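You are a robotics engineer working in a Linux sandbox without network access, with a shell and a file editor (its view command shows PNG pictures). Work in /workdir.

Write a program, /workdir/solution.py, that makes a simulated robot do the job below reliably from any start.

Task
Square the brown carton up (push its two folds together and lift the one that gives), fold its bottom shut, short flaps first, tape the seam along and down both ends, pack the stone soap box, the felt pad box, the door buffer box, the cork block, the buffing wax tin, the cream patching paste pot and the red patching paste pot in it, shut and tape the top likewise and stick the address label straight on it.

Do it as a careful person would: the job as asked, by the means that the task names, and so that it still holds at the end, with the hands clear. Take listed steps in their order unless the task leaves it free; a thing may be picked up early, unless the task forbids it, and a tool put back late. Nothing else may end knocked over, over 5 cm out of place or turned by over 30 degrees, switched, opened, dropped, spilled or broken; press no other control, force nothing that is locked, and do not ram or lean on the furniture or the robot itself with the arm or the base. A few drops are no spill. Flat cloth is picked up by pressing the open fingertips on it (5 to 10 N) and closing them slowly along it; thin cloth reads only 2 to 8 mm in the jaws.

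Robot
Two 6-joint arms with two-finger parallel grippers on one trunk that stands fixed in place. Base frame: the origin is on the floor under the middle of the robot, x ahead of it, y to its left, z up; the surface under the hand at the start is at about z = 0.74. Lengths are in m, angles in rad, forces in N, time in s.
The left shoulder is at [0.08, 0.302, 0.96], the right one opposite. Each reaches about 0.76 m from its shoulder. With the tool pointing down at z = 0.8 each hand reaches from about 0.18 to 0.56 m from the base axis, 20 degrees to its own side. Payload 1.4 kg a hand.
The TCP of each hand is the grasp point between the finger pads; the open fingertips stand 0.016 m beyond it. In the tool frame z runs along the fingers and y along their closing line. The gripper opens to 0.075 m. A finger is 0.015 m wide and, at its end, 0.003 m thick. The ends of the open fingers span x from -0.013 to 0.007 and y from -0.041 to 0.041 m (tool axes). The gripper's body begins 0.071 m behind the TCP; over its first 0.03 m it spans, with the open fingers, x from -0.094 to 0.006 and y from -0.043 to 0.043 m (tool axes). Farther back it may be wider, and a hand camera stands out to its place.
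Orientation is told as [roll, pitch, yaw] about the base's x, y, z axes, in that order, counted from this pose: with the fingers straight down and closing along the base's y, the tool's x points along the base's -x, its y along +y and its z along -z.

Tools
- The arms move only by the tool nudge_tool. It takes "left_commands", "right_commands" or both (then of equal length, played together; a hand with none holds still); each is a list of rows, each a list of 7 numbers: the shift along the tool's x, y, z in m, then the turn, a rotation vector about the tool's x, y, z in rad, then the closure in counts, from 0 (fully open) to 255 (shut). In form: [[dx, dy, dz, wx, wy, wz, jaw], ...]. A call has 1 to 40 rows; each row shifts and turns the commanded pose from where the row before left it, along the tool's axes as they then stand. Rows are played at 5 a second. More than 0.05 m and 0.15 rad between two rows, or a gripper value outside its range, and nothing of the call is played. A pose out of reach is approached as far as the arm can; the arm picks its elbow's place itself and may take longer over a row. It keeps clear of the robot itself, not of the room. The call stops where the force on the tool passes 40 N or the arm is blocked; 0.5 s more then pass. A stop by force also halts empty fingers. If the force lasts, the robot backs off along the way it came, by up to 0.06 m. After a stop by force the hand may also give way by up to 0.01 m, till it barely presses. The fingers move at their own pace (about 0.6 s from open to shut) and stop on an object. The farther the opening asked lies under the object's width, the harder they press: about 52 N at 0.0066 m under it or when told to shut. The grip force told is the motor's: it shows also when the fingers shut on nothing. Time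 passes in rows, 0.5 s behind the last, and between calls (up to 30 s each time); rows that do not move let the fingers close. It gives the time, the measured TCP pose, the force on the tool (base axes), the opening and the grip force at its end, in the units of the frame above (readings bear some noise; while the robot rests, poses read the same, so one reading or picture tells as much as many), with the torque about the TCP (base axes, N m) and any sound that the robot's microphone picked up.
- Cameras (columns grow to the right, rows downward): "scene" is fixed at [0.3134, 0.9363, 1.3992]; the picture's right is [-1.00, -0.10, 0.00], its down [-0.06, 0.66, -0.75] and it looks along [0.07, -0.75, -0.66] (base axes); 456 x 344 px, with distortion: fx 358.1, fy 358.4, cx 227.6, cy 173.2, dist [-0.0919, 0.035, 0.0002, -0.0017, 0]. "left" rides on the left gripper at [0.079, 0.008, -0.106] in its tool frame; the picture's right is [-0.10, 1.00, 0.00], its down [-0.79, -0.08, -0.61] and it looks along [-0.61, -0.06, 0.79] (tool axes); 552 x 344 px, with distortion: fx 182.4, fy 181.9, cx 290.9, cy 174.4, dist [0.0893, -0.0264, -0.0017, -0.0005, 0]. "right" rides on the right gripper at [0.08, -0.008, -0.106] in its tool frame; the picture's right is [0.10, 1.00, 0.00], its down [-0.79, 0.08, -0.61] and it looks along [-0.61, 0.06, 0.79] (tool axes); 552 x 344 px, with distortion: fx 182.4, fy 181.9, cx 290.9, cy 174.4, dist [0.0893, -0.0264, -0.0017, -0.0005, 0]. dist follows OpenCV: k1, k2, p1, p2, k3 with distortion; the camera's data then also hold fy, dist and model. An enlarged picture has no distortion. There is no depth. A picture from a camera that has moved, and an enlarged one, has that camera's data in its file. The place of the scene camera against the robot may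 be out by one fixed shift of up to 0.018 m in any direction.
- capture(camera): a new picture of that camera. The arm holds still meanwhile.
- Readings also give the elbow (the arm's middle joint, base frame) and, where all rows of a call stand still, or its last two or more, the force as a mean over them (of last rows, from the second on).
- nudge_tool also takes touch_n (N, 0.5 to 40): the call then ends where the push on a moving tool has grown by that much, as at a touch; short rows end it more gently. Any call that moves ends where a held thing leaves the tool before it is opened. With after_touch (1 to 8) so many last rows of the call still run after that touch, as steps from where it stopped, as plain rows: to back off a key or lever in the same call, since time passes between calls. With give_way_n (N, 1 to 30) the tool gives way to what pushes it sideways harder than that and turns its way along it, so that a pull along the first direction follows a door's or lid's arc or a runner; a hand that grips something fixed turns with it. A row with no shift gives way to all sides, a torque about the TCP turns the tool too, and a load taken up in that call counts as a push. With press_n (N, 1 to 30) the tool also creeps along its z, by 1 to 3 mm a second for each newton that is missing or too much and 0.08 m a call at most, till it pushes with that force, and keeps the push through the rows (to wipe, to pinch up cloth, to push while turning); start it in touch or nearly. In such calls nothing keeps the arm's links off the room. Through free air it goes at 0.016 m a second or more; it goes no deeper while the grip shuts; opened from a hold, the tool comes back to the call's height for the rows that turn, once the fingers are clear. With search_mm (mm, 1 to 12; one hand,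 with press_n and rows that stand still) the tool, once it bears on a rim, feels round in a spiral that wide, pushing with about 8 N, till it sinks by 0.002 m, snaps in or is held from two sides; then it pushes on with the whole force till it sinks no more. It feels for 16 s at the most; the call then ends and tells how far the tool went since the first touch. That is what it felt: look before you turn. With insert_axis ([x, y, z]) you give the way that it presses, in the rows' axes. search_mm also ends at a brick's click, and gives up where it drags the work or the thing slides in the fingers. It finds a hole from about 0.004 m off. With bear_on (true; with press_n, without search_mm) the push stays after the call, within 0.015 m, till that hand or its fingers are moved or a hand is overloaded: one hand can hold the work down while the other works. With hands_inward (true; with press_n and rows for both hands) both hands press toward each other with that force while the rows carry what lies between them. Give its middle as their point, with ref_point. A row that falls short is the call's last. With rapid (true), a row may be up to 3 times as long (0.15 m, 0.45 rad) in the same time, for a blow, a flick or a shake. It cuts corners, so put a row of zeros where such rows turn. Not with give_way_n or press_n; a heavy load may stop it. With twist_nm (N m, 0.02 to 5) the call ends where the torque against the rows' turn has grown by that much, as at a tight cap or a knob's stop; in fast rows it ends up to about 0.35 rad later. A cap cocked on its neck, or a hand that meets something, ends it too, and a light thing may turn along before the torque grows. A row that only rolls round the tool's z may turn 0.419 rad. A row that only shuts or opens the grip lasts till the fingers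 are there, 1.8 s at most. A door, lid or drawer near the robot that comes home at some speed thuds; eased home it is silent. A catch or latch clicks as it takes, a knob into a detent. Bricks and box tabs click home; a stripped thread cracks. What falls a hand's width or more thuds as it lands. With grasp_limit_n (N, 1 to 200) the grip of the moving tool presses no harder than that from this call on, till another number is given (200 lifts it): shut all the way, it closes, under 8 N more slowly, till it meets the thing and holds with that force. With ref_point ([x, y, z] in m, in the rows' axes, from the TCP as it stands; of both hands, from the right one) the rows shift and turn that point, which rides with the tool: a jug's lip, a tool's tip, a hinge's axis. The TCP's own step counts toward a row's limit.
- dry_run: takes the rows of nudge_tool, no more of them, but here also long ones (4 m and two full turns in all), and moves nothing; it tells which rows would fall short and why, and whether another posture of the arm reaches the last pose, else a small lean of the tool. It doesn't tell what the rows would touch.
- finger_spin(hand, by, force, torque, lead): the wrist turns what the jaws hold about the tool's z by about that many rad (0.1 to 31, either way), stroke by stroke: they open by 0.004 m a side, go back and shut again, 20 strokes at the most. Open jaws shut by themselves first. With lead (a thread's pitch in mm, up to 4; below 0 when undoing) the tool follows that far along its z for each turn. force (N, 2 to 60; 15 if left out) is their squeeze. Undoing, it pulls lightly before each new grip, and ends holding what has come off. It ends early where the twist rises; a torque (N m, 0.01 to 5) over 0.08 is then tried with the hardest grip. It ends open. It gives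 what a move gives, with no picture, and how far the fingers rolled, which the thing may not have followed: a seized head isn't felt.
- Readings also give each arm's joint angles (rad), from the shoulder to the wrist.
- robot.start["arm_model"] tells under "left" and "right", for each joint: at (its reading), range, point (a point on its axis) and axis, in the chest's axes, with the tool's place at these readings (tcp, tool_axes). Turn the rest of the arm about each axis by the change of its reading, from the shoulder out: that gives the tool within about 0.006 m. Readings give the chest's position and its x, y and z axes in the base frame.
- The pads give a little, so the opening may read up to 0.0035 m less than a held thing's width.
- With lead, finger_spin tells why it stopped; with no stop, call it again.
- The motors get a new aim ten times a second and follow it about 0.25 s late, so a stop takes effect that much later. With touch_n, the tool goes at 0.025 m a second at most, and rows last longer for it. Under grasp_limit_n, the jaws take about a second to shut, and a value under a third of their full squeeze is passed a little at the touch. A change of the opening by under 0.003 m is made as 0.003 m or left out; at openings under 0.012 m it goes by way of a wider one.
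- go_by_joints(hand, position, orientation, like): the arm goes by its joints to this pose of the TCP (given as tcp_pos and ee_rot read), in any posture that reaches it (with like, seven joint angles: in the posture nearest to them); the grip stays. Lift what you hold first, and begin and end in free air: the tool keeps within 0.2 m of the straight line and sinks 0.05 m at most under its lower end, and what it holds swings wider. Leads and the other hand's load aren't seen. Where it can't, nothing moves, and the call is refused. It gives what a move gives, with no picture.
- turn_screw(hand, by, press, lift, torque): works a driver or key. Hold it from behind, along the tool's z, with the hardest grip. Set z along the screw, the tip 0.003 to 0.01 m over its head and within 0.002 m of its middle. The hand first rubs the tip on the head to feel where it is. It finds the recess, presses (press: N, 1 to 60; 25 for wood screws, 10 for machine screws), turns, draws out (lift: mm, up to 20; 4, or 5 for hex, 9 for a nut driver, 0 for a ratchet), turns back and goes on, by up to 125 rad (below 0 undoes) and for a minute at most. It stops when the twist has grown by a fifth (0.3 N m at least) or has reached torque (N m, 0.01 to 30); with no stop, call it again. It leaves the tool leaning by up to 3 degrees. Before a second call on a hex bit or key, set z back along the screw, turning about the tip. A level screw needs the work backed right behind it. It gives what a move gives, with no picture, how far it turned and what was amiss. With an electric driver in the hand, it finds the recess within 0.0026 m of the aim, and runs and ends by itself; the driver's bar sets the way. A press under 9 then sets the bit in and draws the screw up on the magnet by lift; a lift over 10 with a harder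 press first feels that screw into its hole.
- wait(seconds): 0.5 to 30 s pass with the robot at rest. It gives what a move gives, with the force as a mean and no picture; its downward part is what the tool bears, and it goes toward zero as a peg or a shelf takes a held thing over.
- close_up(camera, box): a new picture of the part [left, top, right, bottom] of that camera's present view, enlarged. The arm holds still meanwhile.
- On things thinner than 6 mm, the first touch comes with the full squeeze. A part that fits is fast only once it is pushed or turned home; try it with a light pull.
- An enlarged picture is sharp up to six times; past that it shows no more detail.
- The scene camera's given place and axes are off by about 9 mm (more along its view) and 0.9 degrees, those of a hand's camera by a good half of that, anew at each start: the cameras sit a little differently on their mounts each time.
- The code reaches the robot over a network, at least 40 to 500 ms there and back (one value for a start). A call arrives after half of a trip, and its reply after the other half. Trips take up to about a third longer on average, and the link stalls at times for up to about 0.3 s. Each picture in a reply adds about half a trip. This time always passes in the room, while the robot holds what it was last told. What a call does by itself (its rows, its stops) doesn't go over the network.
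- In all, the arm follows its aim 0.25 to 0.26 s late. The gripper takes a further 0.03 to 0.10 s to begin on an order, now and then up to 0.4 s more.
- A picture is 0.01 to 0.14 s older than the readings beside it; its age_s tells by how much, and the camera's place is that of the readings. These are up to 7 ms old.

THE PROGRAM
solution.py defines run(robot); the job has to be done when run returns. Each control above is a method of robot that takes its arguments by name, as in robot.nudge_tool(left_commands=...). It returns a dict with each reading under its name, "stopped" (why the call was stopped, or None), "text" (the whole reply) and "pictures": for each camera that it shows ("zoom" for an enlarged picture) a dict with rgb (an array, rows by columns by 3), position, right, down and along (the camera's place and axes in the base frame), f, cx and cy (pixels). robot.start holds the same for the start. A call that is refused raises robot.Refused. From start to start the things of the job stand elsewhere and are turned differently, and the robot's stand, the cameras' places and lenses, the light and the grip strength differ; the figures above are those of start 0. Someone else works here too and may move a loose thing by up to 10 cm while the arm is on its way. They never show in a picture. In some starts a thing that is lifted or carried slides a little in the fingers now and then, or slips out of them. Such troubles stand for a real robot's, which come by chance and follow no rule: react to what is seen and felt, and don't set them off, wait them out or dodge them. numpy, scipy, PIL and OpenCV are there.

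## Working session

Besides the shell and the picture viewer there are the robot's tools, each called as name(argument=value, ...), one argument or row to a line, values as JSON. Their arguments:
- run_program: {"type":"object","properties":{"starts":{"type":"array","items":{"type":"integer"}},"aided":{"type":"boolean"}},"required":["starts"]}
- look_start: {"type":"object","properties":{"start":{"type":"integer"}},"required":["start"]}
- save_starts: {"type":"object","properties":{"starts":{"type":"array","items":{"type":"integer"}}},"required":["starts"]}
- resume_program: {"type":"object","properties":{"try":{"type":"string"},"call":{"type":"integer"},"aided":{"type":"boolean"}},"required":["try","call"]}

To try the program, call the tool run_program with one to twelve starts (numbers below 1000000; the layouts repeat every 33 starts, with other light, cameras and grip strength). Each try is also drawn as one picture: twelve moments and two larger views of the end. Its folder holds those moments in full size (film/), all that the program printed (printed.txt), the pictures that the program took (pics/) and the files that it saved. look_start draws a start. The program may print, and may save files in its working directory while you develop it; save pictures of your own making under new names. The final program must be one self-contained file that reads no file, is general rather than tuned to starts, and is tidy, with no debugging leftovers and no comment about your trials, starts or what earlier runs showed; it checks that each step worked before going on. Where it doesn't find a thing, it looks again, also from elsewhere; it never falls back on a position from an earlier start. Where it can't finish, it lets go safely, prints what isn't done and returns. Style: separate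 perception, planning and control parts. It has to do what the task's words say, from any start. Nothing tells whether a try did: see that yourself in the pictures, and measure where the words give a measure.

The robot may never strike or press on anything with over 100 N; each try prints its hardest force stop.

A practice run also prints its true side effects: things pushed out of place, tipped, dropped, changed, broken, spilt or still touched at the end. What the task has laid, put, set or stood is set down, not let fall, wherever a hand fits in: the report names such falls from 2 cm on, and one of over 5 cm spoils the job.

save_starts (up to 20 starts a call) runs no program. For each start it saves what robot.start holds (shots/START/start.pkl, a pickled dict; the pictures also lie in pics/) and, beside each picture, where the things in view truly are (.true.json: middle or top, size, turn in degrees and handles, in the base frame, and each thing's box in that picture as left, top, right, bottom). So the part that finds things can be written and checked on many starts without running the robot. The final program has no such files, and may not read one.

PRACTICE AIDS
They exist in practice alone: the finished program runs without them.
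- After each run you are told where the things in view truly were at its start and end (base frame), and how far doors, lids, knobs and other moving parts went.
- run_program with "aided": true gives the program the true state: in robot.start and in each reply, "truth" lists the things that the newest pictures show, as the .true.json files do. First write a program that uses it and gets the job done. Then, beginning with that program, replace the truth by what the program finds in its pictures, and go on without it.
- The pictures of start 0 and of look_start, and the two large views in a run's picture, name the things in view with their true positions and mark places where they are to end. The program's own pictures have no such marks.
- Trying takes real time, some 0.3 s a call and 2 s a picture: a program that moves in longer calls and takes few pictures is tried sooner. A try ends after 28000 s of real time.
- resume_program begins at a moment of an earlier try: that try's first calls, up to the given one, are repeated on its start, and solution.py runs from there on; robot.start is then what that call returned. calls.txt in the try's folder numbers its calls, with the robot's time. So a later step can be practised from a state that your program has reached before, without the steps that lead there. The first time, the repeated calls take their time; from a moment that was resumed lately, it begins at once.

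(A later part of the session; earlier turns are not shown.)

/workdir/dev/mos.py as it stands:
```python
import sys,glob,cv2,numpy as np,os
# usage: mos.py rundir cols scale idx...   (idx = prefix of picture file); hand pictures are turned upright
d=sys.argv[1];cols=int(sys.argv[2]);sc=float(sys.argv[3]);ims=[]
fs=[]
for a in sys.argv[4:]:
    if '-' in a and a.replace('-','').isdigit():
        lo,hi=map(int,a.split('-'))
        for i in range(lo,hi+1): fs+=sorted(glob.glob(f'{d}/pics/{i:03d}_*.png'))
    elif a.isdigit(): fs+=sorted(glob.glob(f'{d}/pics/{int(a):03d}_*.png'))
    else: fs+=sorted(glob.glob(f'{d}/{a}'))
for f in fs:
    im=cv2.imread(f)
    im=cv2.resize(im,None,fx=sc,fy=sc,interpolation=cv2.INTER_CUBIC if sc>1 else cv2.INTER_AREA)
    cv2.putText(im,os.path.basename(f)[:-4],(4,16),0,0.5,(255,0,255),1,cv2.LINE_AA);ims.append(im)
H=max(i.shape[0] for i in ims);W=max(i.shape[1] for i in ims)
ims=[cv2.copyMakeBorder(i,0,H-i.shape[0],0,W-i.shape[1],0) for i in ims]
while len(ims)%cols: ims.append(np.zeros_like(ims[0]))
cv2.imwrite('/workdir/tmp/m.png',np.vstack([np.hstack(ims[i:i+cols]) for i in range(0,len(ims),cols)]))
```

```bash
cd /workdir; cut -c1-170 runs/019_start9/log.txt | head -70;  python3 dev/mos.py runs/019_start9 3 1.0 'v/*.png'
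```

```text
#94 0.1 0.045 t=165.9 rt=2.4 l p=[0.46  0.126 0.976] e=[-0.  4.  1.] re=[ 0.7 -0.2  0.2] F=[-6.3, 3.7, -2.8] w=0.0 g=32.8
#94 0.1 0.045 t=165.9 rt=2.4 r p=[ 0.478 -0.092  0.976] e=[-1. -4.  1.] re=[-0.2 -0.3 -0.2] F=[-6.9, -3.7, -2.2] w=0.0 g=8.6
   where  bbf=0 bc[0.385, 0.012, 0.866] y-81.0 t90 fbf=-1 lbf=3 lw[0.444, 0.124, 0.866]=82 rbf=2 rw[0.479, -0.097, 0.866]=82
#95 0.078 0.04 t=167.3 rt=2.9 l p=[0.462 0.115 0.974] e=[ 0. 17.  4.] re=[ 2.6 -0.6  1.4] F=[-7.5, 6.8, -2.0] w=0.0 g=32.7
#95 0.078 0.04 t=167.3 rt=2.9 r p=[ 0.478 -0.08   0.976] e=[  3. -16.   6.] re=[-2.1 -1.  -1.1] F=[-7.1, -7.5, -1.8] w=0.0 g=8.6
   where  bbf=0 bc[0.386, 0.013, 0.866] y-81.0 t90 fbf=-1 lbf=12 lw[0.446, 0.124, 0.866]=82 rbf=11 rw[0.48, -0.097, 0.866]=82
#96 0.078 0.02 t=168.6 rt=2.4 l p=[0.465 0.114 0.96 ] e=[ 3. 17.  9.] re=[ 2.8 -1.2  1.5] F=[0.3, 4.1, 6.1] w=0.0 g=32.9
#96 0.078 0.02 t=168.6 rt=2.4 r p=[ 0.481 -0.083  0.959] e=[  5. -20.   8.] re=[-2.7 -1.4 -1.6] F=[1.0, -3.5, 5.3] w=0.0 g=8.7
   where  bbf=0 bc[0.387, 0.013, 0.866] y-81.0 t90 fbf=-1 lbf=14 lw[0.446, 0.123, 0.866]=80 rbf=11 rw[0.482, -0.098, 0.866]=80
#97 0.078 0 t=169.8 rt=2.1 l p=[0.468 0.116 0.944] e=[ 6. 19. 13.] re=[ 3.4 -2.2  2.1] F=[0.8, 4.2, 6.7] w=0.0 g=32.2
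#97 0.078 0 t=169.8 rt=2.1 r p=[ 0.483 -0.084  0.944] e=[  8. -21.  13.] re=[-3.2 -2.4 -2.3] F=[0.6, -2.4, 7.3] w=0.0 g=8.4
   where  bbf=-0 bc[0.389, 0.014, 0.866] y-81.0 t90 fbf=-1 lbf=18 lw[0.448, 0.123, 0.866]=79 rbf=13 rw[0.484, -0.098, 0.866]=79
#98 0.078 -0.02 t=171.1 rt=2.8 l p=[0.471 0.119 0.931] e=[ 9. 22. 20.] re=[ 3.8 -3.2  2.8] F=[0.6, 5.2, 9.4] w=0.0 g=32.8
#98 0.078 -0.02 t=171.1 rt=2.8 r p=[ 0.485 -0.086  0.931] e=[ 10. -23.  20.] re=[-3.5 -3.1 -2.6] F=[0.8, -4.8, 10.0] w=0.0 g=8.3
   where  bbf=-0 bc[0.391, 0.017, 0.866] y-80.0 t90 fbf=-2 lbf=21 lw[0.449, 0.124, 0.866]=77 rbf=13 rw[0.486, -0.097, 0.866]=77
#99 0.08 -0.04 t=172.3 rt=2.0 l p=[0.481 0.122 0.926] e=[20. 23. 35.] re=[ 2.6 -5.7  3.7] F=[1.2, 3.7, 16.5] w=0.0 g=32.5
#99 0.08 -0.04 t=172.3 rt=2.0 r p=[ 0.495 -0.085  0.931] e=[ 19. -20.  40.] re=[-1.3 -5.4 -3.5] F=[2.4, -3.8, 18.5] w=0.0 g=7.7
   where  bbf=-0 bc[0.399, 0.019, 0.866] y-80.0 t90 fbf=-2 lbf=21 lw[0.458, 0.125, 0.866]=77 rbf=12 rw[0.494, -0.096, 0.866]=77
   where -0.02 bbf=-0 bc[0.392, 0.018, 0.866] y-80.0 t90 fbf=-3 lbf=21 lw[0.45, 0.124, 0.866]=77 rbf=12 rw[0.487, -0.097, 0.866]=77
   where 0.0 bbf=-1 bc[0.379, 0.019, 0.875] y-79.0 t92 fbf=-3 lbf=21 lw[0.435, 0.124, 0.874]=75 rbf=12 rw[0.477, -0.096, 0.872]=75
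   where 0.03 bbf=-1 bc[0.378, 0.019, 0.902] y-79.0 t92 fbf=-3 lbf=21 lw[0.434, 0.124, 0.9]=75 rbf=12 rw[0.476, -0.096, 0.898]=75
   where 0.06 bbf=-1 bc[0.382, 0.019, 0.909] y-78.0 t84 fbf=-4 lbf=21 lw[0.435, 0.124, 0.916]=74 rbf=13 rw[0.481, -0.095, 0.917]=74
   where 0.1 bbf=-1 bc[0.38, 0.018, 0.941] y-77.0 t86 fbf=-4 lbf=20 lw[0.432, 0.122, 0.943]=73 rbf=10 rw[0.481, -0.096, 0.953]=73
   where  bbf=-1 bc[0.379, 0.018, 0.942] y-77.0 t86 fbf=-4 lbf=20 lw[0.431, 0.122, 0.942]=73 rbf=10 rw[0.48, -0.096, 0.953]=73
#109 pre t=188.9 rt=1.9 l p=[0.547 0.078 0.987] e=[-1. -1.  5.] re=[-1.  -0.2 -0.4] F=[7.6, -1.2, 4.7] w=0.0 g=32.6
#109 pre t=188.9 rt=1.9 r p=[ 0.352 -0.058  0.983] e=[-0. -2.  0.] re=[-0.4  0.6 -0. ] F=[0.6, 0.5, 2.1] w=0.0 g=8.5
   where  bbf=-1 bc[0.434, 0.084, 0.868] y-126.0 t91 fbf=-1 lbf=9 lw[0.548, 0.115, 0.867]=74 rbf=1 rw[0.416, -0.066, 0.867]=74
#110 0.07 0.05 t=190.5 rt=2.2 l p=[0.508 0.071 0.978] e=[-1.  1. -4.] re=[ 0.1  0.7 -0. ] F=[7.9, -1.2, 2.9] w=0.0 g=33.0
#110 0.07 0.05 t=190.5 rt=2.2 r p=[ 0.392 -0.048  0.982] e=[ 0. -2. -0.] re=[-0.1 -0.1 -0.1] F=[-6.2, -1.1, -2.6] w=0.0 g=8.7
   where  bbf=-1 bc[0.433, 0.086, 0.866] y-126.0 t90 fbf=-1 lbf=9 lw[0.548, 0.116, 0.866]=74 rbf=1 rw[0.414, -0.064, 0.866]=74
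#111 0.045 0.045 t=191.9 rt=2.0 l p=[0.485 0.067 0.973] e=[ 0.  2. -4.] re=[0.3 0.7 0.1] F=[8.4, -1.8, 1.8] w=0.0 g=32.3
#111 0.045 0.045 t=191.9 rt=2.0 r p=[ 0.413 -0.042  0.978] e=[-2. -1.  1.] re=[ 0.2 -0.1  0.1] F=[-7.5, -0.8, -2.1] w=0.0 g=8.4
   where  bbf=-1 bc[0.444, 0.092, 0.866] y-125.0 t90 fbf=-1 lbf=9 lw[0.558, 0.124, 0.866]=74 rbf=3 rtf=-0 rw[0.429, -0.059, 0.866]=74
#112 0.035 0.025 t=193.1 rt=2.0 l p=[0.483 0.064 0.968] e=[ 9.  1. 11.] re=[-0.8 -2.2  0.4] F=[7.2, -1.0, 4.4] w=0.0 g=32.6
#112 0.035 0.025 t=193.1 rt=2.0 r p=[ 0.422 -0.04   0.958] e=[-4. -1.  0.] re=[-0.2  0.8  0.3] F=[-0.4, 0.4, 2.6] w=0.0 g=8.6
   where  bbf=-1 bc[0.444, 0.092, 0.866] y-125.0 t90 fbf=-1 lbf=9 lw[0.565, 0.132, 0.866]=82 rbf=4 rtf=-0 rw[0.436, -0.052, 0.866]=82
#113 0.035 0.005 t=194.3 rt=2.0 l p=[0.491 0.057 0.968] e=[17. -5. 30.] re=[-2.5 -5.3  0.4] F=[3.6, 0.7, 11.0] w=0.0 g=32.7
#113 0.035 0.005 t=194.3 rt=2.0 r p=[ 0.423 -0.041  0.939] e=[-2. -2.  1.] re=[-0.1  0.5  0.2] F=[-0.6, 1.3, 3.2] w=0.0 g=8.1
   where  bbf=-1 bc[0.447, 0.09, 0.866] y-125.0 t90 fbf=2 lbf=9 lw[0.568, 0.13, 0.866]=82 rbf=5 rtf=-0 rw[0.441, -0.053, 0.866]=82
#114 0.035 -0.01 t=195.5 rt=2.0 l p=[0.497 0.054 0.969] e=[22. -9. 47.] re=[-4.1 -7.8  0.5] F=[0.1, 0.8, 13.6] w=0.0 g=32.3
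#114 0.035 -0.01 t=195.5 rt=2.0 r p=[ 0.424 -0.041  0.927] e=[-2. -2.  5.] re=[0.2 0.2 0.2] F=[-1.0, -2.1, 5.1] w=0.0 g=8.2
   where  bbf=-1 bc[0.452, 0.087, 0.866] y-125.0 t90 fbf=2 lbf=9 lw[0.573, 0.127, 0.866]=82 rbf=7 rtf=-0 rw[0.445, -0.056, 0.866]=82
   where 0.01 bbf=-1 bc[0.447, 0.09, 0.866] y-124.0 t90 bw[0.566, -0.006, 0.866]=95 fbf=0 lbf=9 lw[0.57, 0.134, 0.866]=85 rbf=3 rw[0.444, -0.05, 0.866]=85
   where 0.03 bbf=-1 bc[0.438, 0.095, 0.866] y-120.0 t90 bw[0.564, 0.006, 0.867]=95 fbf=-0 lbf=9 lw[0.558, 0.147, 0.867]=85 rbf=1 rw[0.444, -0.046, 0.867]=85
   where 0.05 bbf=-1 bc[0.439, 0.094, 0.866] y-120.0 t90 bw[0.565, 0.006, 0.866]=95 fbf=-0 lbf=9 lw[0.558, 0.147, 0.866]=85 rbf=1 rw[0.445, -0.046, 0.866]=85
   where 0.08 bbf=-1 bc[0.439, 0.094, 0.866] y-120.0 t90 bw[0.565, 0.006, 0.866]=95 fbf=-0 lbf=9 lw[0.558, 0.147, 0.866]=85 rbf=1 rw[0.445, -0.046, 0.866]=85
   where  bbf=-1 bc[0.439, 0.094, 0.866] y-120.0 t90 bw[0.565, 0.006, 0.866]=95 fbf=-0 lbf=9 lw[0.558, 0.147, 0.866]=85 rbf=1 rw[0.445, -0.046, 0.866]=85
```

View /workdir/tmp/m.png

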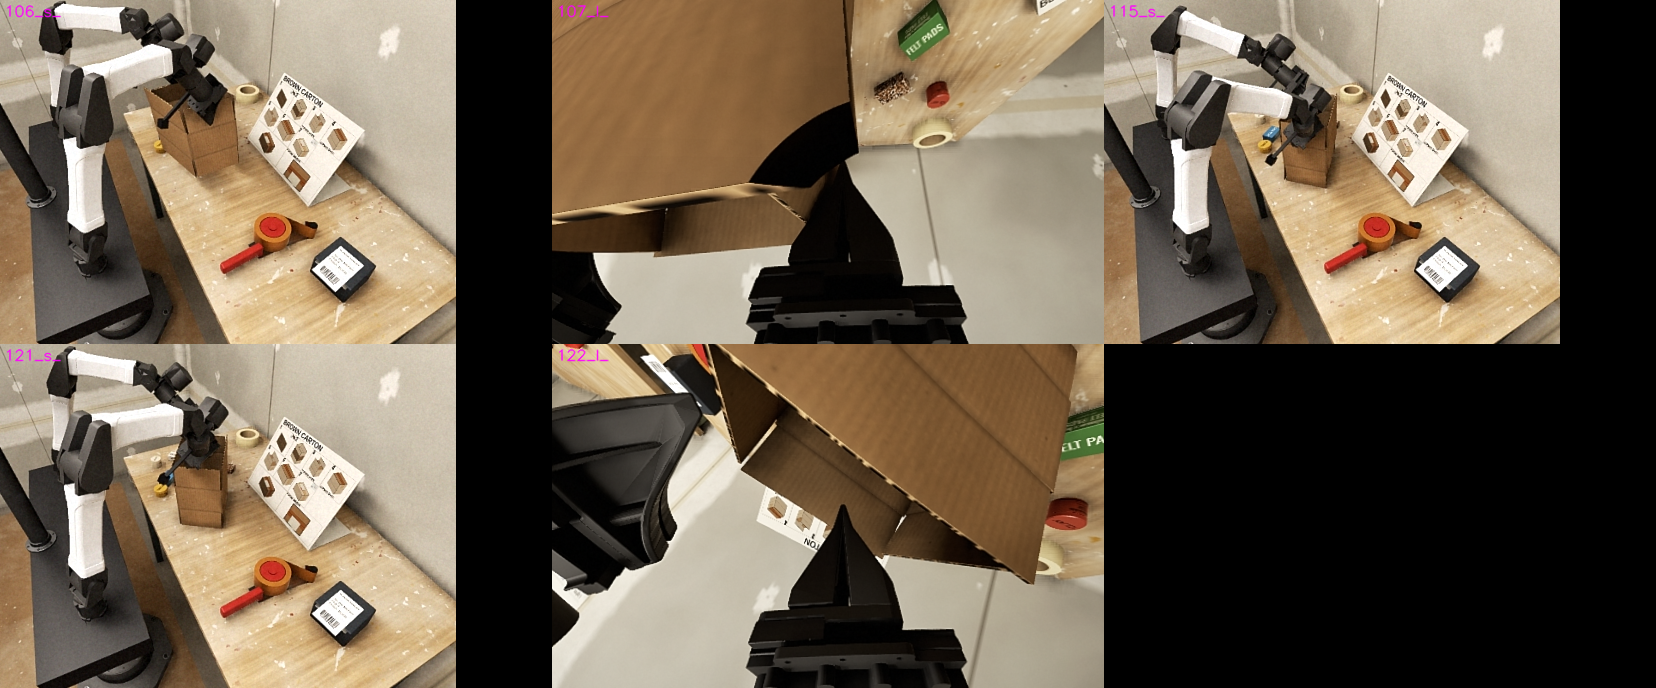

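```bash
cd /workdir; ls; ls dev; ls runs; cat dev/ctl1.py
```

```text
dev
pics
runs
shots
solution.py
start0
tmp
__pycache__
calib_fit.py
calib_study.py
cam0.py
ctl0.py
ctl1.py
kin.py
kp_fit.py
layouts.py
mos.py
search_gun.py
servo_fit.py
t1.py
003_start8
004_start0
005_start0
005_start17
005_start9
006_start9
007_start9
008_start9
009_start9
010_start9
011_start9
012_start9
013_start9
014_start9
015_start9
016_start9
017_start9
018_start9
019_start9
import time, pickle, json, os, sys
from cam0 import *
np.set_printoptions(precision=4,suppress=True,linewidth=200)
HANDS=('left','right')
FRIC=np.radians([0.25,0.8,0.75,0.6,0.62,0.55])
KP=np.array([80,80,80,10,10,10.]);FLEX=np.radians([0.1,0.1,0.3,0.2,0.2,0.2])
def jac(h,q,pt=(0,0,0)):
    sh,el,wr,ce,tcp,R,ax=arm_chain(h,q);pt=tcp+R@np.asarray(pt,float)
    piv=np.array([[0.06,0.3*SIDE[h],0.96],sh,el,wr,ce,ce])
    return np.cross(ax,pt-piv).T
def ori(yaw=0,pitch=0,roll=0,spin=0):
    """degrees; pitch>0 points the fingers along the heading, roll>0 to its left"""
    y,p,r,s=np.radians([yaw,pitch,roll,spin])
    return rot(Z,y)@rot(Y,-p)@rot(X,r)@rot(Z,s)@DOWN
def aim(z,x):
    z=unit(z);x=unit(np.asarray(x,float)-z*(z@np.asarray(x,float)));return np.c_[x,np.cross(z,x),z]
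def jawc(w): return int(np.clip(round(255*(1-w/0.075)),0,255))
_log=[None]
def log(*a):
    if _log[0] is None: _log[0]=open('log.txt','a')
    print(*a,file=_log[0],flush=True)
def slerp(a,b,t): return a[0]+(b[0]-a[0])*t,Rot.from_rotvec(rotvec(b[1]@a[1].T)*t).as_matrix()@a[1]
class Rig:
    def __init__(s,robot,fit=None,state=None):
        s.robot=robot; s.r=robot.start; s.n=0; s.dt=0; s.T={}; s.note(s.r); s.user={}
        if state is not None:
            s.__dict__.update(state); s.r=dict(state['r']); s.F=state.get('F',{h:np.zeros(3) for h in HANDS}); s.pt=state.get('pt',{h:np.array([0,0,.016]) for h in HANDS}); return
        x=pickle.load(open(fit,'rb'))[0]
        s.off={h:np.radians(x[18*k:18*k+6]) for k,h in enumerate(HANDS)}
        s.comp={h:np.radians(x[18*k+12:18*k+18]) for k,h in enumerate(HANDS)}
        s.mount={}
        for k,h in enumerate(HANDS):
            v=View(s.r['pictures'][h]);R=from_rpy(s.r[h+'_ee_rot'])
            s.mount[h]=(np.array([0.0795,0.0076*SIDE[h],-0.1062])+x[18*k+6:18*k+9]*1e-3,Rot.from_rotvec(np.radians(x[18*k+9:18*k+12])).as_matrix()@R.T@v.R)
        s.raw={h:(np.array(s.r[h+'_tcp_pos']),from_rpy(s.r[h+'_ee_rot'])) for h in HANDS}
        s.cmd={h:s.pose(h) for h in HANDS}
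        s.dir={h:np.zeros(6) for h in HANDS}; s.bias={h:np.zeros(6) for h in HANDS}
        s.jaw={h:0 for h in HANDS}; s.F={h:np.zeros(3) for h in HANDS}; s.pt={h:np.array([0,0,.016]) for h in HANDS}
    def ckpt(s,name):
        st={k:v for k,v in s.__dict__.items() if k!='robot'};st['r']={k:v for k,v in s.r.items() if k!='pictures'}
        pickle.dump(st,open(f'ck_{name}.pkl','wb'));print('CKPT',name,'call',s.n,'t',s.r['clock'])
    def note(s,r):
        for t in r.get('truth',[]): s.T[t['name'].replace('brown carton ','')]=dict(t,n=s.n)
    def q(s,h):
        q=joints_for(h,np.array(s.r[h+'_tcp_pos']),from_rpy(s.r[h+'_ee_rot']))[0]
        q=(q+np.delete(s.r[h+'_joint angles'],2))/2
        return q+s.off[h]+s.comp[h]*gravity_torques(h,q)-FLEX*(s.F[h]@jac(h,q,s.pt[h]))
    def pose(s,h): return arm_chain(h,s.q(h))[4:6]
    def call(s,name,**k):
        t=time.time(); r=getattr(s.robot,name)(**k); s.n+=1
        if 'left_tcp_pos' in r: s.r=r
        s.note(r); s.dt=time.time()-t
        return r
    def show(s,tag,hands=HANDS):
        for h in hands:
            p,R=s.pose(h);cp,cR=s.cmd[h]
            log(f"#{s.n} {tag} t={s.r['clock']} rt={s.dt:.1f} {h[0]} p={p.round(3)} e={((p-cp)*1000).round(0)} re={np.degrees(rotvec(R@cR.T)).round(1)} F={s.r[h+'_wrist_force']} w={s.r[h+'_gripper_width']} g={s.r[h+'_grasp_force']}"+(f" STOP={s.r['stopped']}" if s.r['stopped'] else ''))
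        for k,v in s.r.items():
            if k not in ('text','pictures','truth','stopped','clock','arm_model') and not k.startswith(('left_','right_','chest')) and 'allow a turn' not in k: log('    ',k,':',v)
    def carton(s,tag=''):
        o=[]
        for k,t in s.T.items():
            if t['n']>=s.n-2 and ('flap' in k or 'wall' in k): o.append(f"{''.join(w[0] for w in k.split())}={t['now']:.0f}")
        t=s.T.get('brown carton');i=s.T.get('inside')
        log('   carton',tag,' '.join(sorted(o)),(t['centre'],t['yaw'],t['tilt']) if t and t['n']>=s.n-2 else '')
    def follow(s,paths,**k):
        n=max(len(v) for v in paths.values())
        for i0 in range(0,n,40):
            a={}
            for h,path in paths.items():
                rows=[];p0,R0=s.raw[h];qp=joints_for(h,*s.cmd[h])[0]
                for i in range(i0,min(n,i0+40)):
                    w=path[min(i,len(path)-1)]
                    if len(w)>2 and w[2] is not None: s.jaw[h]=w[2]
                    q=joints_for(h,w[0],w[1])[0]
                    s.dir[h]=np.clip(s.dir[h]+(q-qp)/0.003,-1,1);qp=q
                    if len(w)>3: s.F[h]=w[3]
                    qr=q-s.off[h]-s.comp[h]*gravity_torques(h,q)+s.dir[h]*FRIC+s.bias[h]+(1/KP+FLEX)*(s.F[h]@jac(h,q,s.pt[h]))
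                    qc=np.clip(qr,LIMITS[:,0]+.012,LIMITS[:,1]-.012)
                    if np.abs(qc-qr).max()>0.02: log('  !! limit',h,i,(qr-qc).round(2))
                    p,R=arm_chain(h,qc)[4:6]
                    d=R0.T@(p-p0);v=rotvec(R0.T@R)
                    d*=min(1,0.0495/(np.linalg.norm(d)+1e-9));v*=min(1,0.149/(np.linalg.norm(v)+1e-9))
                    rows.append([*map(float,d),*map(float,v),int(s.jaw[h])]);p0,R0=p0+R0@d,R0@Rot.from_rotvec(v).as_matrix()
                a[h+'_commands']=rows;s.raw[h]=(p0,R0);s.cmd[h]=(w[0],w[1])
            r=s.call('nudge_tool',**a,**k)
            if any('out of reach' in k for k in r): log('  CLIPPED',[v for k,v in r.items() if 'out of reach' in k]); s.resync([h for h in paths if any(k.startswith(h+' hand out') for k in r)]); break
            if r['stopped']:
                log('  STOPPED',r['stopped'])
                for h in paths:
                    s.raw[h]=(np.array(s.r[h+'_tcp_pos']),from_rpy(s.r[h+'_ee_rot']));s.cmd[h]=s.pose(h);s.F[h]=np.zeros(3);s.dir[h]*=0;s.bias[h]*=0
                break
        return r
    def resync(s,hands):
        for h in hands:
            p=np.array(s.r[h+'_tcp_pos']);rp=s.r[h+'_ee_rot']
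            s.raw[h]=(p,from_rpy(rp));s.F[h]=np.zeros(3);s.cmd[h]=s.pose(h);s.dir[h]*=0;s.bias[h]*=0
    def settle(s,hands=HANDS,n=2,tol=0.002):
        for i in range(n):
            hs=[h for h in hands if np.linalg.norm(s.pose(h)[0]-s.cmd[h][0])>tol]
            if not hs: break
            for h in hs:
                e=joints_for(h,*s.cmd[h])[0]-s.q(h)
                big=np.abs(e)>0.002
                same=np.sign(e)*s.dir[h]>0.9
                s.bias[h]+=np.where(big&same,0.8*e,0)
                s.dir[h]=np.where(big,np.sign(e),s.dir[h])
            s.follow({h:[s.cmd[h]]*2 for h in hs})
    def line(s,a,b,n): return [slerp(a,b,t) for t in np.arange(1,n+1)/n]
    def go(s,left=None,right=None,step=0.03,turn=0.11,jaw=None,free=False,force=None,n=1,**k):
        g={h:v for h,v in (('left',left),('right',right)) if v is not None}
        g={h:(np.array(v[0],float),s.cmd[h][1] if v[1] is None else v[1]) for h,v in g.items()}
        n=max(max(int(np.ceil(np.linalg.norm(v[0]-s.cmd[h][0])/step)),int(np.ceil(np.linalg.norm(rotvec(v[1]@s.cmd[h][1].T))/turn)),n) for h,v in g.items())
        if jaw is not None:
            for h in g: s.jaw[h]=jaw[h] if isinstance(jaw,dict) else jaw
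        paths={h:s.line(s.cmd[h],v,n)+[v] for h,v in g.items()}
        if force is not None:
            for h in force: paths[h]=[(w[0],w[1],None,s.F[h]+(np.asarray(force[h],float)-s.F[h])*min(1,(i+1)/n)) for i,w in enumerate(paths[h])]
        if free:
            for h in g: s.bias[h]*=0
        r=s.follow(paths,**k)
        if free: s.settle(list(g))
        return r
    def rel(s,h,d,**k): return s.go(**{h:(s.cmd[h][0]+d,None)},**k)
    def grip(s,h,jaw,**k):
        s.jaw[h]=jaw
        return s.follow({h:[s.cmd[h]]*3},**k)
    def view(s,c,pic):
        v=View(pic)
        if c in HANDS:
            p,R=s.pose(c);v.p=p+R@s.mount[c][0];v.R=R@s.mount[c][1]
        return v
    def keep(s,v,name):
        os.makedirs('v',exist_ok=True);cv2.imwrite(f'v/{s.n:03d}_{name}.png',v.rgb[...,::-1])
        pickle.dump((v,{h:s.pose(h) for h in HANDS},s.T),open(f'v/{s.n:03d}_{name}.pkl','wb'))
    def cap(s,c,name=''):
        v=s.view(c,s.call('capture',camera=c)['pictures'][c]);s.keep(v,c[0]+'_'+name);return v
    def zoom(s,c,P,rad,name=''):
        v=s.view(c,s.robot.start['pictures'][c]) if c in s.robot.start.get('pictures',{}) else s.view(c,s.user['pic_'+c])
        u=v.project(P);k=v.K[0,0]*rad/np.linalg.norm(np.asarray(P)-v.p)
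        W=456 if c=='scene' else 552
        box=[max(0,u[0]-k),max(0,u[1]-k*.75),min(W,u[0]+k),min(344,u[1]+k*.75)]
        v=s.view(c,s.call('close_up',camera=c,box=[int(b) for b in box])['pictures']['zoom']);s.keep(v,c[0]+'z_'+name);return v
def start(robot,run=None,ck=None):
    if ck: return Rig(robot,state=pickle.load(open(f'/workdir/runs/{ck}','rb')))
    g=Rig(robot,fit=f'/workdir/runs/{run}/fit.pkl')
    for c in ('left','right','scene'): g.user['pic_'+c]={k:v for k,v in robot.start['pictures'][c].items() if k!='rgb'}
    return g
def frame(g):
    t=g.T['brown carton'];c=np.array(t['centre']);c[2]=0.74;a=t['yaw']+90
    return c,a,rot(Z,np.radians(a))@Y,rot(Z,np.radians(a))@X
tip=lambda p,R:(p-R@[0,0,0.016],R)
def tipof(g,h):
    p,R=g.pose(h);return p+R@[0,0,0.016]
def where(g,tag=''):
    o=[]
    for k,t in g.T.items():
        if t['n']>=g.n and ('flap' in k or 'wall' in k or k=='brown carton'): o.append(f"{''.join(w[0] for w in k.split())}"+(str(t['centre']) if 'flap' not in k else '')+(f"={t['now']:.0f}" if 'now' in t else f" y{t['yaw']} t{t['tilt']}"))
    log('   where',tag,' '.join(sorted(o)))
def cframe(g):
    a,b=np.array(g.T['left wall']['centre']),np.array(g.T['right wall']['centre'])
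    l=a-b;l[2]=0;l=unit(l)
    if l[1]<0: l=-l
    c=(a+b)/2;c[2]=0.74
    return c,np.degrees(np.arctan2(-l[0],l[1])),l,np.cross(l,Z)
```

```bash
cd /workdir; cat dev/kin.py; cat dev/cam0.py; cat solution.py
```

```text
import numpy as np
from scipy.spatial.transform import Rotation as Rot

X, Y, Z = np.eye(3)
DOWN = np.diag([-1.0, 1.0, -1.0])
SIDE = {'left': 1.0, 'right': -1.0}
LIMITS = np.array([[-2.583, 3.019], [-1.535, 2.059], [0.035, 3.054], [-1.535, 1.535], [0.035, 3.106], [-2.059, 2.059]])
UPPER, FORE, FORE_RISE = 0.264, float(np.hypot(0.245, 0.06)), float(np.arctan2(0.06, 0.245))
WRIST, HAND = 0.074, np.array([0.044, 0.0, 0.1663])


def rot(axis, angle):
    return Rot.from_rotvec(np.asarray(axis, float) * angle).as_matrix()


def rotvec(R):
    return Rot.from_matrix(R).as_rotvec()


def unit(v):
    v = np.asarray(v, float)
    return v / np.linalg.norm(v)


def wrap(a):
    return (a + np.pi) % (2 * np.pi) - np.pi


def from_rpy(rpy):
    return Rot.from_euler('xyz', rpy).as_matrix() @ DOWN


def to_rpy(R):
    return Rot.from_matrix(R @ DOWN).as_euler('xyz')


def arm_chain(hand, q):
    """Shoulder, elbow, wrist, wrist centre, TCP, tool axes and the joints' axes."""
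    s = SIDE[hand]
    R0 = rot(Z, -s * q[0])
    shoulder = np.array([0.06, 0.3 * s, 0.96]) + R0 @ [0.02, 0, 0]
    R1 = R0 @ rot(Y, q[1])
    elbow = shoulder + R1 @ [0, 0, UPPER]
    R2 = R1 @ rot(Y, q[2] - np.pi / 2)
    wrist = elbow + R2 @ [0.245, 0, 0.06]
    R3 = R2 @ rot(Y, q[3])
    centre = wrist + R3 @ [WRIST, 0, 0]
    R4 = R3 @ rot(Z, s * (q[4] - np.pi / 2))
    R = R4 @ rot(X, -s * q[5]) @ np.array([[0, 0, 1.0], [0, 1, 0], [-1, 0, 0]])
    axes = np.array([-s * Z, R0[:, 1], R0[:, 1], R0[:, 1], s * R3[:, 2], -s * R4[:, 0]])
    return shoulder, elbow, wrist, centre, centre + R @ HAND, R, axes


def joints_for(hand, p, R):
    """Elbow-up joint angles for a tool pose and the least margin to a limit (negative: out of reach)."""
    s = SIDE[hand]
    c = p - R @ HAND - np.array([0.06, 0.3 * s, 0.96])
    yaw = np.arctan2(c[1], c[0])
    L = rot(Z, -yaw) @ R
    z = L[:, 2]
    swing = np.arcsin(np.clip(z[1], -1, 1))
    pitch = np.arctan2(-z[2], z[0])
    if pitch < -np.pi / 2:
        pitch += 2 * np.pi
    M = (rot(Y, pitch) @ rot(Z, swing)).T @ L
    roll = np.arctan2(M[2, 1], M[1, 1])
    r = np.hypot(c[0], c[1]) - 0.02 - WRIST * np.cos(pitch)
    h = c[2] + WRIST * np.sin(pitch)
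    d = np.hypot(r, h)
    slack = UPPER + FORE - d
    d = np.clip(d, 0.03, UPPER + FORE - 1e-6)
    q1 = np.arctan2(r, h) - np.arccos((UPPER ** 2 + d * d - FORE ** 2) / (2 * UPPER * d))
    q2 = np.pi - np.arccos((UPPER ** 2 + FORE ** 2 - d * d) / (2 * UPPER * FORE)) + FORE_RISE
    q = np.array([-s * yaw, q1, q2, pitch - q1 - q2 + np.pi / 2, np.pi / 2 + s * swing, -s * roll])
    margin = min(np.min(q - LIMITS[:, 0]), np.min(LIMITS[:, 1] - q), slack * 10)
    return q, margin


def gravity_torques(hand, q):
    """Rough weight moment about each joint (N m), which bends the arm a little."""
    shoulder, elbow, wrist, centre, _, R, axes = arm_chain(hand, q)
    pivots = [shoulder, shoulder, elbow, wrist, centre, centre]
    masses = [(1, 1.47, (shoulder + elbow) / 2), (2, 0.98, (elbow + wrist) / 2), (3, 0.47, (wrist + centre) / 2),
              (4, 0.4, centre + R[:, 2] * 0.02), (5, 0.7, centre + R @ [0.01, 0, 0.09])]
    out = np.zeros(6)
    for j in range(1, 6):
        arm = sum(m * (c - pivots[j]) for k, m, c in masses if k >= j)
        out[j] = 9.81 * (arm[0] * axes[j][1] - arm[1] * axes[j][0])
    return out
import cv2, numpy as np
from kin import *
class View:
    def __init__(s,pic):
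        s.rgb=pic.get('rgb'); s.p=np.array(pic['position'],float)
        R=np.array([pic['right'],pic['down'],pic['along']],float).T
        u,_,v=np.linalg.svd(R); s.R=u@v
        s.K=np.array([[pic['f'],0,pic['cx']],[0,pic.get('fy',pic['f']),pic['cy']],[0,0,1.]])
        s.D=np.array(pic.get('dist',np.zeros(5)),float)
    def project(s,P,p=None,R=None):
        p=s.p if p is None else p; R=s.R if R is None else R
        c=(np.asarray(P,float)-p)@R
        z=np.maximum(c[...,2],1e-4);x=c[...,0]/z;y=c[...,1]/z
        r2=np.minimum(x*x+y*y,3.6);k1,k2,p1,p2,k3=s.D
        g=1+r2*(k1+r2*(k2+r2*k3))
        u=x*g+2*p1*x*y+p2*(r2+2*x*x);v=y*g+p1*(r2+2*y*y)+2*p2*x*y
        return np.stack([s.K[0,0]*u+s.K[0,2],s.K[1,1]*v+s.K[1,2]],-1)
    def local(s,uv):
        uv=np.asarray(uv,float).reshape(-1,1,2)
        n=cv2.undistortPointsIter(uv,s.K,s.D,None,None,(3,30,1e-8)).reshape(-1,2)
        return np.c_[n,np.ones(len(n))]
    def onplane(s,uv,z):
        d=s.local(uv)@s.R.T
        return s.p+d*((z-s.p[2])/d[:,2])[:,None]
    def ortho(s,z,x0,x1,y0,y1,res,img=None,interp=cv2.INTER_LINEAR):
        """x up, y left"""
        xs=x1-np.arange(int((x1-x0)/res))*res; ys=y1-np.arange(int((y1-y0)/res))*res
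        P=np.stack([*np.meshgrid(xs,ys,indexing='ij'),np.full((len(xs),len(ys)),z)],-1)
        uv=s.project(P).astype(np.float32)
        uv[((P-s.p)@s.R[:,2])<0.01]=-10
        return cv2.remap(s.rgb if img is None else img,uv[...,0],uv[...,1],interp)
def load(d,n):
    import glob,json
    f=[x for x in glob.glob(f'{d}/pics/{n:03d}_*.png')][0]
    pic=json.load(open(f[:-4]+'.json'));pic['rgb']=cv2.imread(f)[...,::-1].copy()
    return View(pic)
import sys; sys.path.insert(0,'/workdir/dev')
from ctl1 import *
def run(robot):
    g=start(robot,ck='018_start9/ck_std.pkl')
    c,a,l,f=cframe(g);a=5;l=rot(Z,np.radians(a))@Y;f=np.cross(l,Z)
    rim=0.9165;c[2]=rim
    def both(y,z,r=10,p=25,x=0.015): return {h:tip(c+l*SIDE[h]*y+Z*z+f*x,ori(a,p,-SIDE[h]*r)) for h in HANDS}
    g.go(**both(0.135,0.10,25,35),jaw=255)
    g.go(**both(0.135,0.045,25))
    for y,z,r in ((0.10,0.045,20),(0.078,0.04,12),(0.078,0.02,8),(0.078,0,8),(0.078,-0.02,8),(0.08,-0.04,8)):
        g.go(**both(y,z,r),step=0.012);g.show(f'{y} {z}');where(g)
    for z in (-0.02,0.0,0.03,0.06,0.10):
        g.go(**both(0.078,z,8,25 if z<0.05 else 35),step=0.012);where(g,z)
    g.call('wait',seconds=5);where(g)
    g.cap('scene');g.cap('left')
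    g.ckpt('short')
    c,a,l,f=cframe(g);c[2]=rim+0.004
    def longs(x,z):
        return dict(left=tip(c+f*x+l*0.035+Z*z,ori(a,25,-35)),right=tip(c-f*x-l*0.035+Z*z,ori(a,25,35)))
    g.go(**longs(0.11,0.095));
    g.go(**longs(0.11,0.05));g.show('pre');where(g)
    for x,z in ((0.07,0.05),(0.045,0.045),(0.035,0.025),(0.035,0.005),(0.035,-0.01)):
        g.go(**longs(x,z),step=0.012);g.show(f'{x} {z}');where(g)
    g.cap('scene')
    for z in (0.01,0.03,0.05,0.08):
        g.go(**longs(0.035,z),step=0.012);where(g,z)
    g.call('wait',seconds=5);where(g)
    g.cap('scene');g.cap('left')
    g.ckpt('long')
```

View /workdir/start0/pics/000_scene.png

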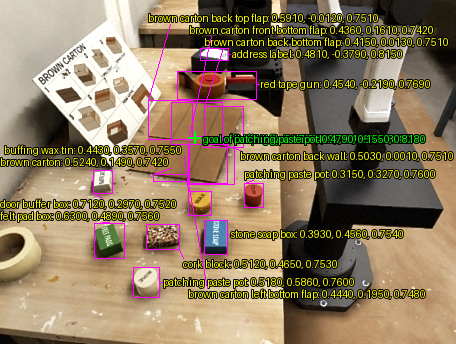

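```bash
cd /workdir; ls tmp pics runs/003_start8 runs/003_start8/pics runs/004_start0 runs/004_start0/pics | head -150; cat dev/search_gun.py; cat dev/mos.py
```

```text
pics:

runs/003_start8:
calls.txt
film
film.png
pics
printed.txt
solution.py

runs/003_start8/pics:
000_left.json
000_left.png
000_right.json
000_right.png
000_scene.json
000_scene.png
001_zoom.json
001_zoom.png
002_zoom.json
002_zoom.png
003_zoom.json
003_zoom.png
004_zoom.json
004_zoom.png
005_zoom.json
005_zoom.png
006_zoom.json
006_zoom.png
007_zoom.json
007_zoom.png
008_zoom.json
008_zoom.png

runs/004_start0:
calls.txt
film
film.png
log.pkl
pics
printed.txt
solution.py

runs/004_start0/pics:
000_left.json
000_left.png
000_right.json
000_right.png
000_scene.json
000_scene.png
005_right.json
005_right.png
006_left.json
006_left.png
029_right.json
029_right.png
030_zoom.json
030_zoom.png
033_right.json
033_right.png
034_zoom.json
034_zoom.png
036_right.json
036_right.png
037_zoom.json
037_zoom.png
039_right.json
039_right.png
042_right.json
042_right.png
043_left.json
043_left.png

tmp:
a.png
b.png
lay0.png
lay1.png
m.png
m2.png
mos0.png
mos1.png
mos2.png
s0_left.png
s0_right.png
s0_scene.png
from ctl1 import *
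def gun_pose(c,t,s,z,phi):
    ph=np.radians(phi);u=-Z*np.cos(ph)+t*np.sin(ph);w=-Z*np.sin(ph)-t*np.cos(ph)
    return np.array([c[0],c[1],z])+t*s,np.c_[u,w,np.cross(u,w)]
WP=[(-0.135,-0.05,5),(-0.125,0.012,5),(-0.06,0.012,-15),(0.11,0.012,-35),(0.1215,-0.07,-50),(0.1215,-0.06,-15)]
def score(c,yaw,Rg,top,hand='right',show=False):
    t=rot(Z,np.radians(yaw))@X;m=9
    for s,dz,phi in WP:
        p,R=gun_pose(c,t,s,top+dz,phi)
        q,mm=joints_for(hand,p+R@[-0.192,0.033,0],R@Rg);m=min(m,mm)
        if show: print(np.degrees(q).round(0),round(mm,2),(p+R@[-0.192,0.033,0]).round(2))
        if m<-0.3 and not show: break
    return m
if __name__=='__main__':
  for rev in (0,180):
    for b in (-20,0,10,20,30,40,50):
        Rg=ori(rev,b);out=[]
        for top in (0.914,0.845):
            best=[]
            for x in np.arange(0.36,0.56,0.04):
                for y in np.arange(-0.2,0.21,0.05):
                    for yaw in range(0,360,10):
                        best.append((round(score((x,y),yaw,Rg,top),2),round(x,2),round(y,2),yaw))
            best.sort(reverse=True);out.append([tuple(map(float,v)) for v in best[:2]]+[sum(v[0]>0.1 for v in best)])
        print(rev,b,out,flush=True)
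import sys,glob,cv2,numpy as np,os
# usage: mos.py rundir cols scale idx...   (idx = prefix of picture file); hand pictures are turned upright
d=sys.argv[1];cols=int(sys.argv[2]);sc=float(sys.argv[3]);ims=[]
fs=[]
for a in sys.argv[4:]:
    if '-' in a and a.replace('-','').isdigit():
        lo,hi=map(int,a.split('-'))
        for i in range(lo,hi+1): fs+=sorted(glob.glob(f'{d}/pics/{i:03d}_*.png'))
    elif a.isdigit(): fs+=sorted(glob.glob(f'{d}/pics/{int(a):03d}_*.png'))
    else: fs+=sorted(glob.glob(f'{d}/{a}'))
for f in fs:
    im=cv2.imread(f)
    im=cv2.resize(im,None,fx=sc,fy=sc,interpolation=cv2.INTER_CUBIC if sc>1 else cv2.INTER_AREA)
    cv2.putText(im,os.path.basename(f)[:-4],(4,16),0,0.5,(255,0,255),1,cv2.LINE_AA);ims.append(im)
H=max(i.shape[0] for i in ims);W=max(i.shape[1] for i in ims)
ims=[cv2.copyMakeBorder(i,0,H-i.shape[0],0,W-i.shape[1],0) for i in ims]
while len(ims)%cols: ims.append(np.zeros_like(ims[0]))
cv2.imwrite('/workdir/tmp/m.png',np.vstack([np.hstack(ims[i:i+cols]) for i in range(0,len(ims),cols)]))
```

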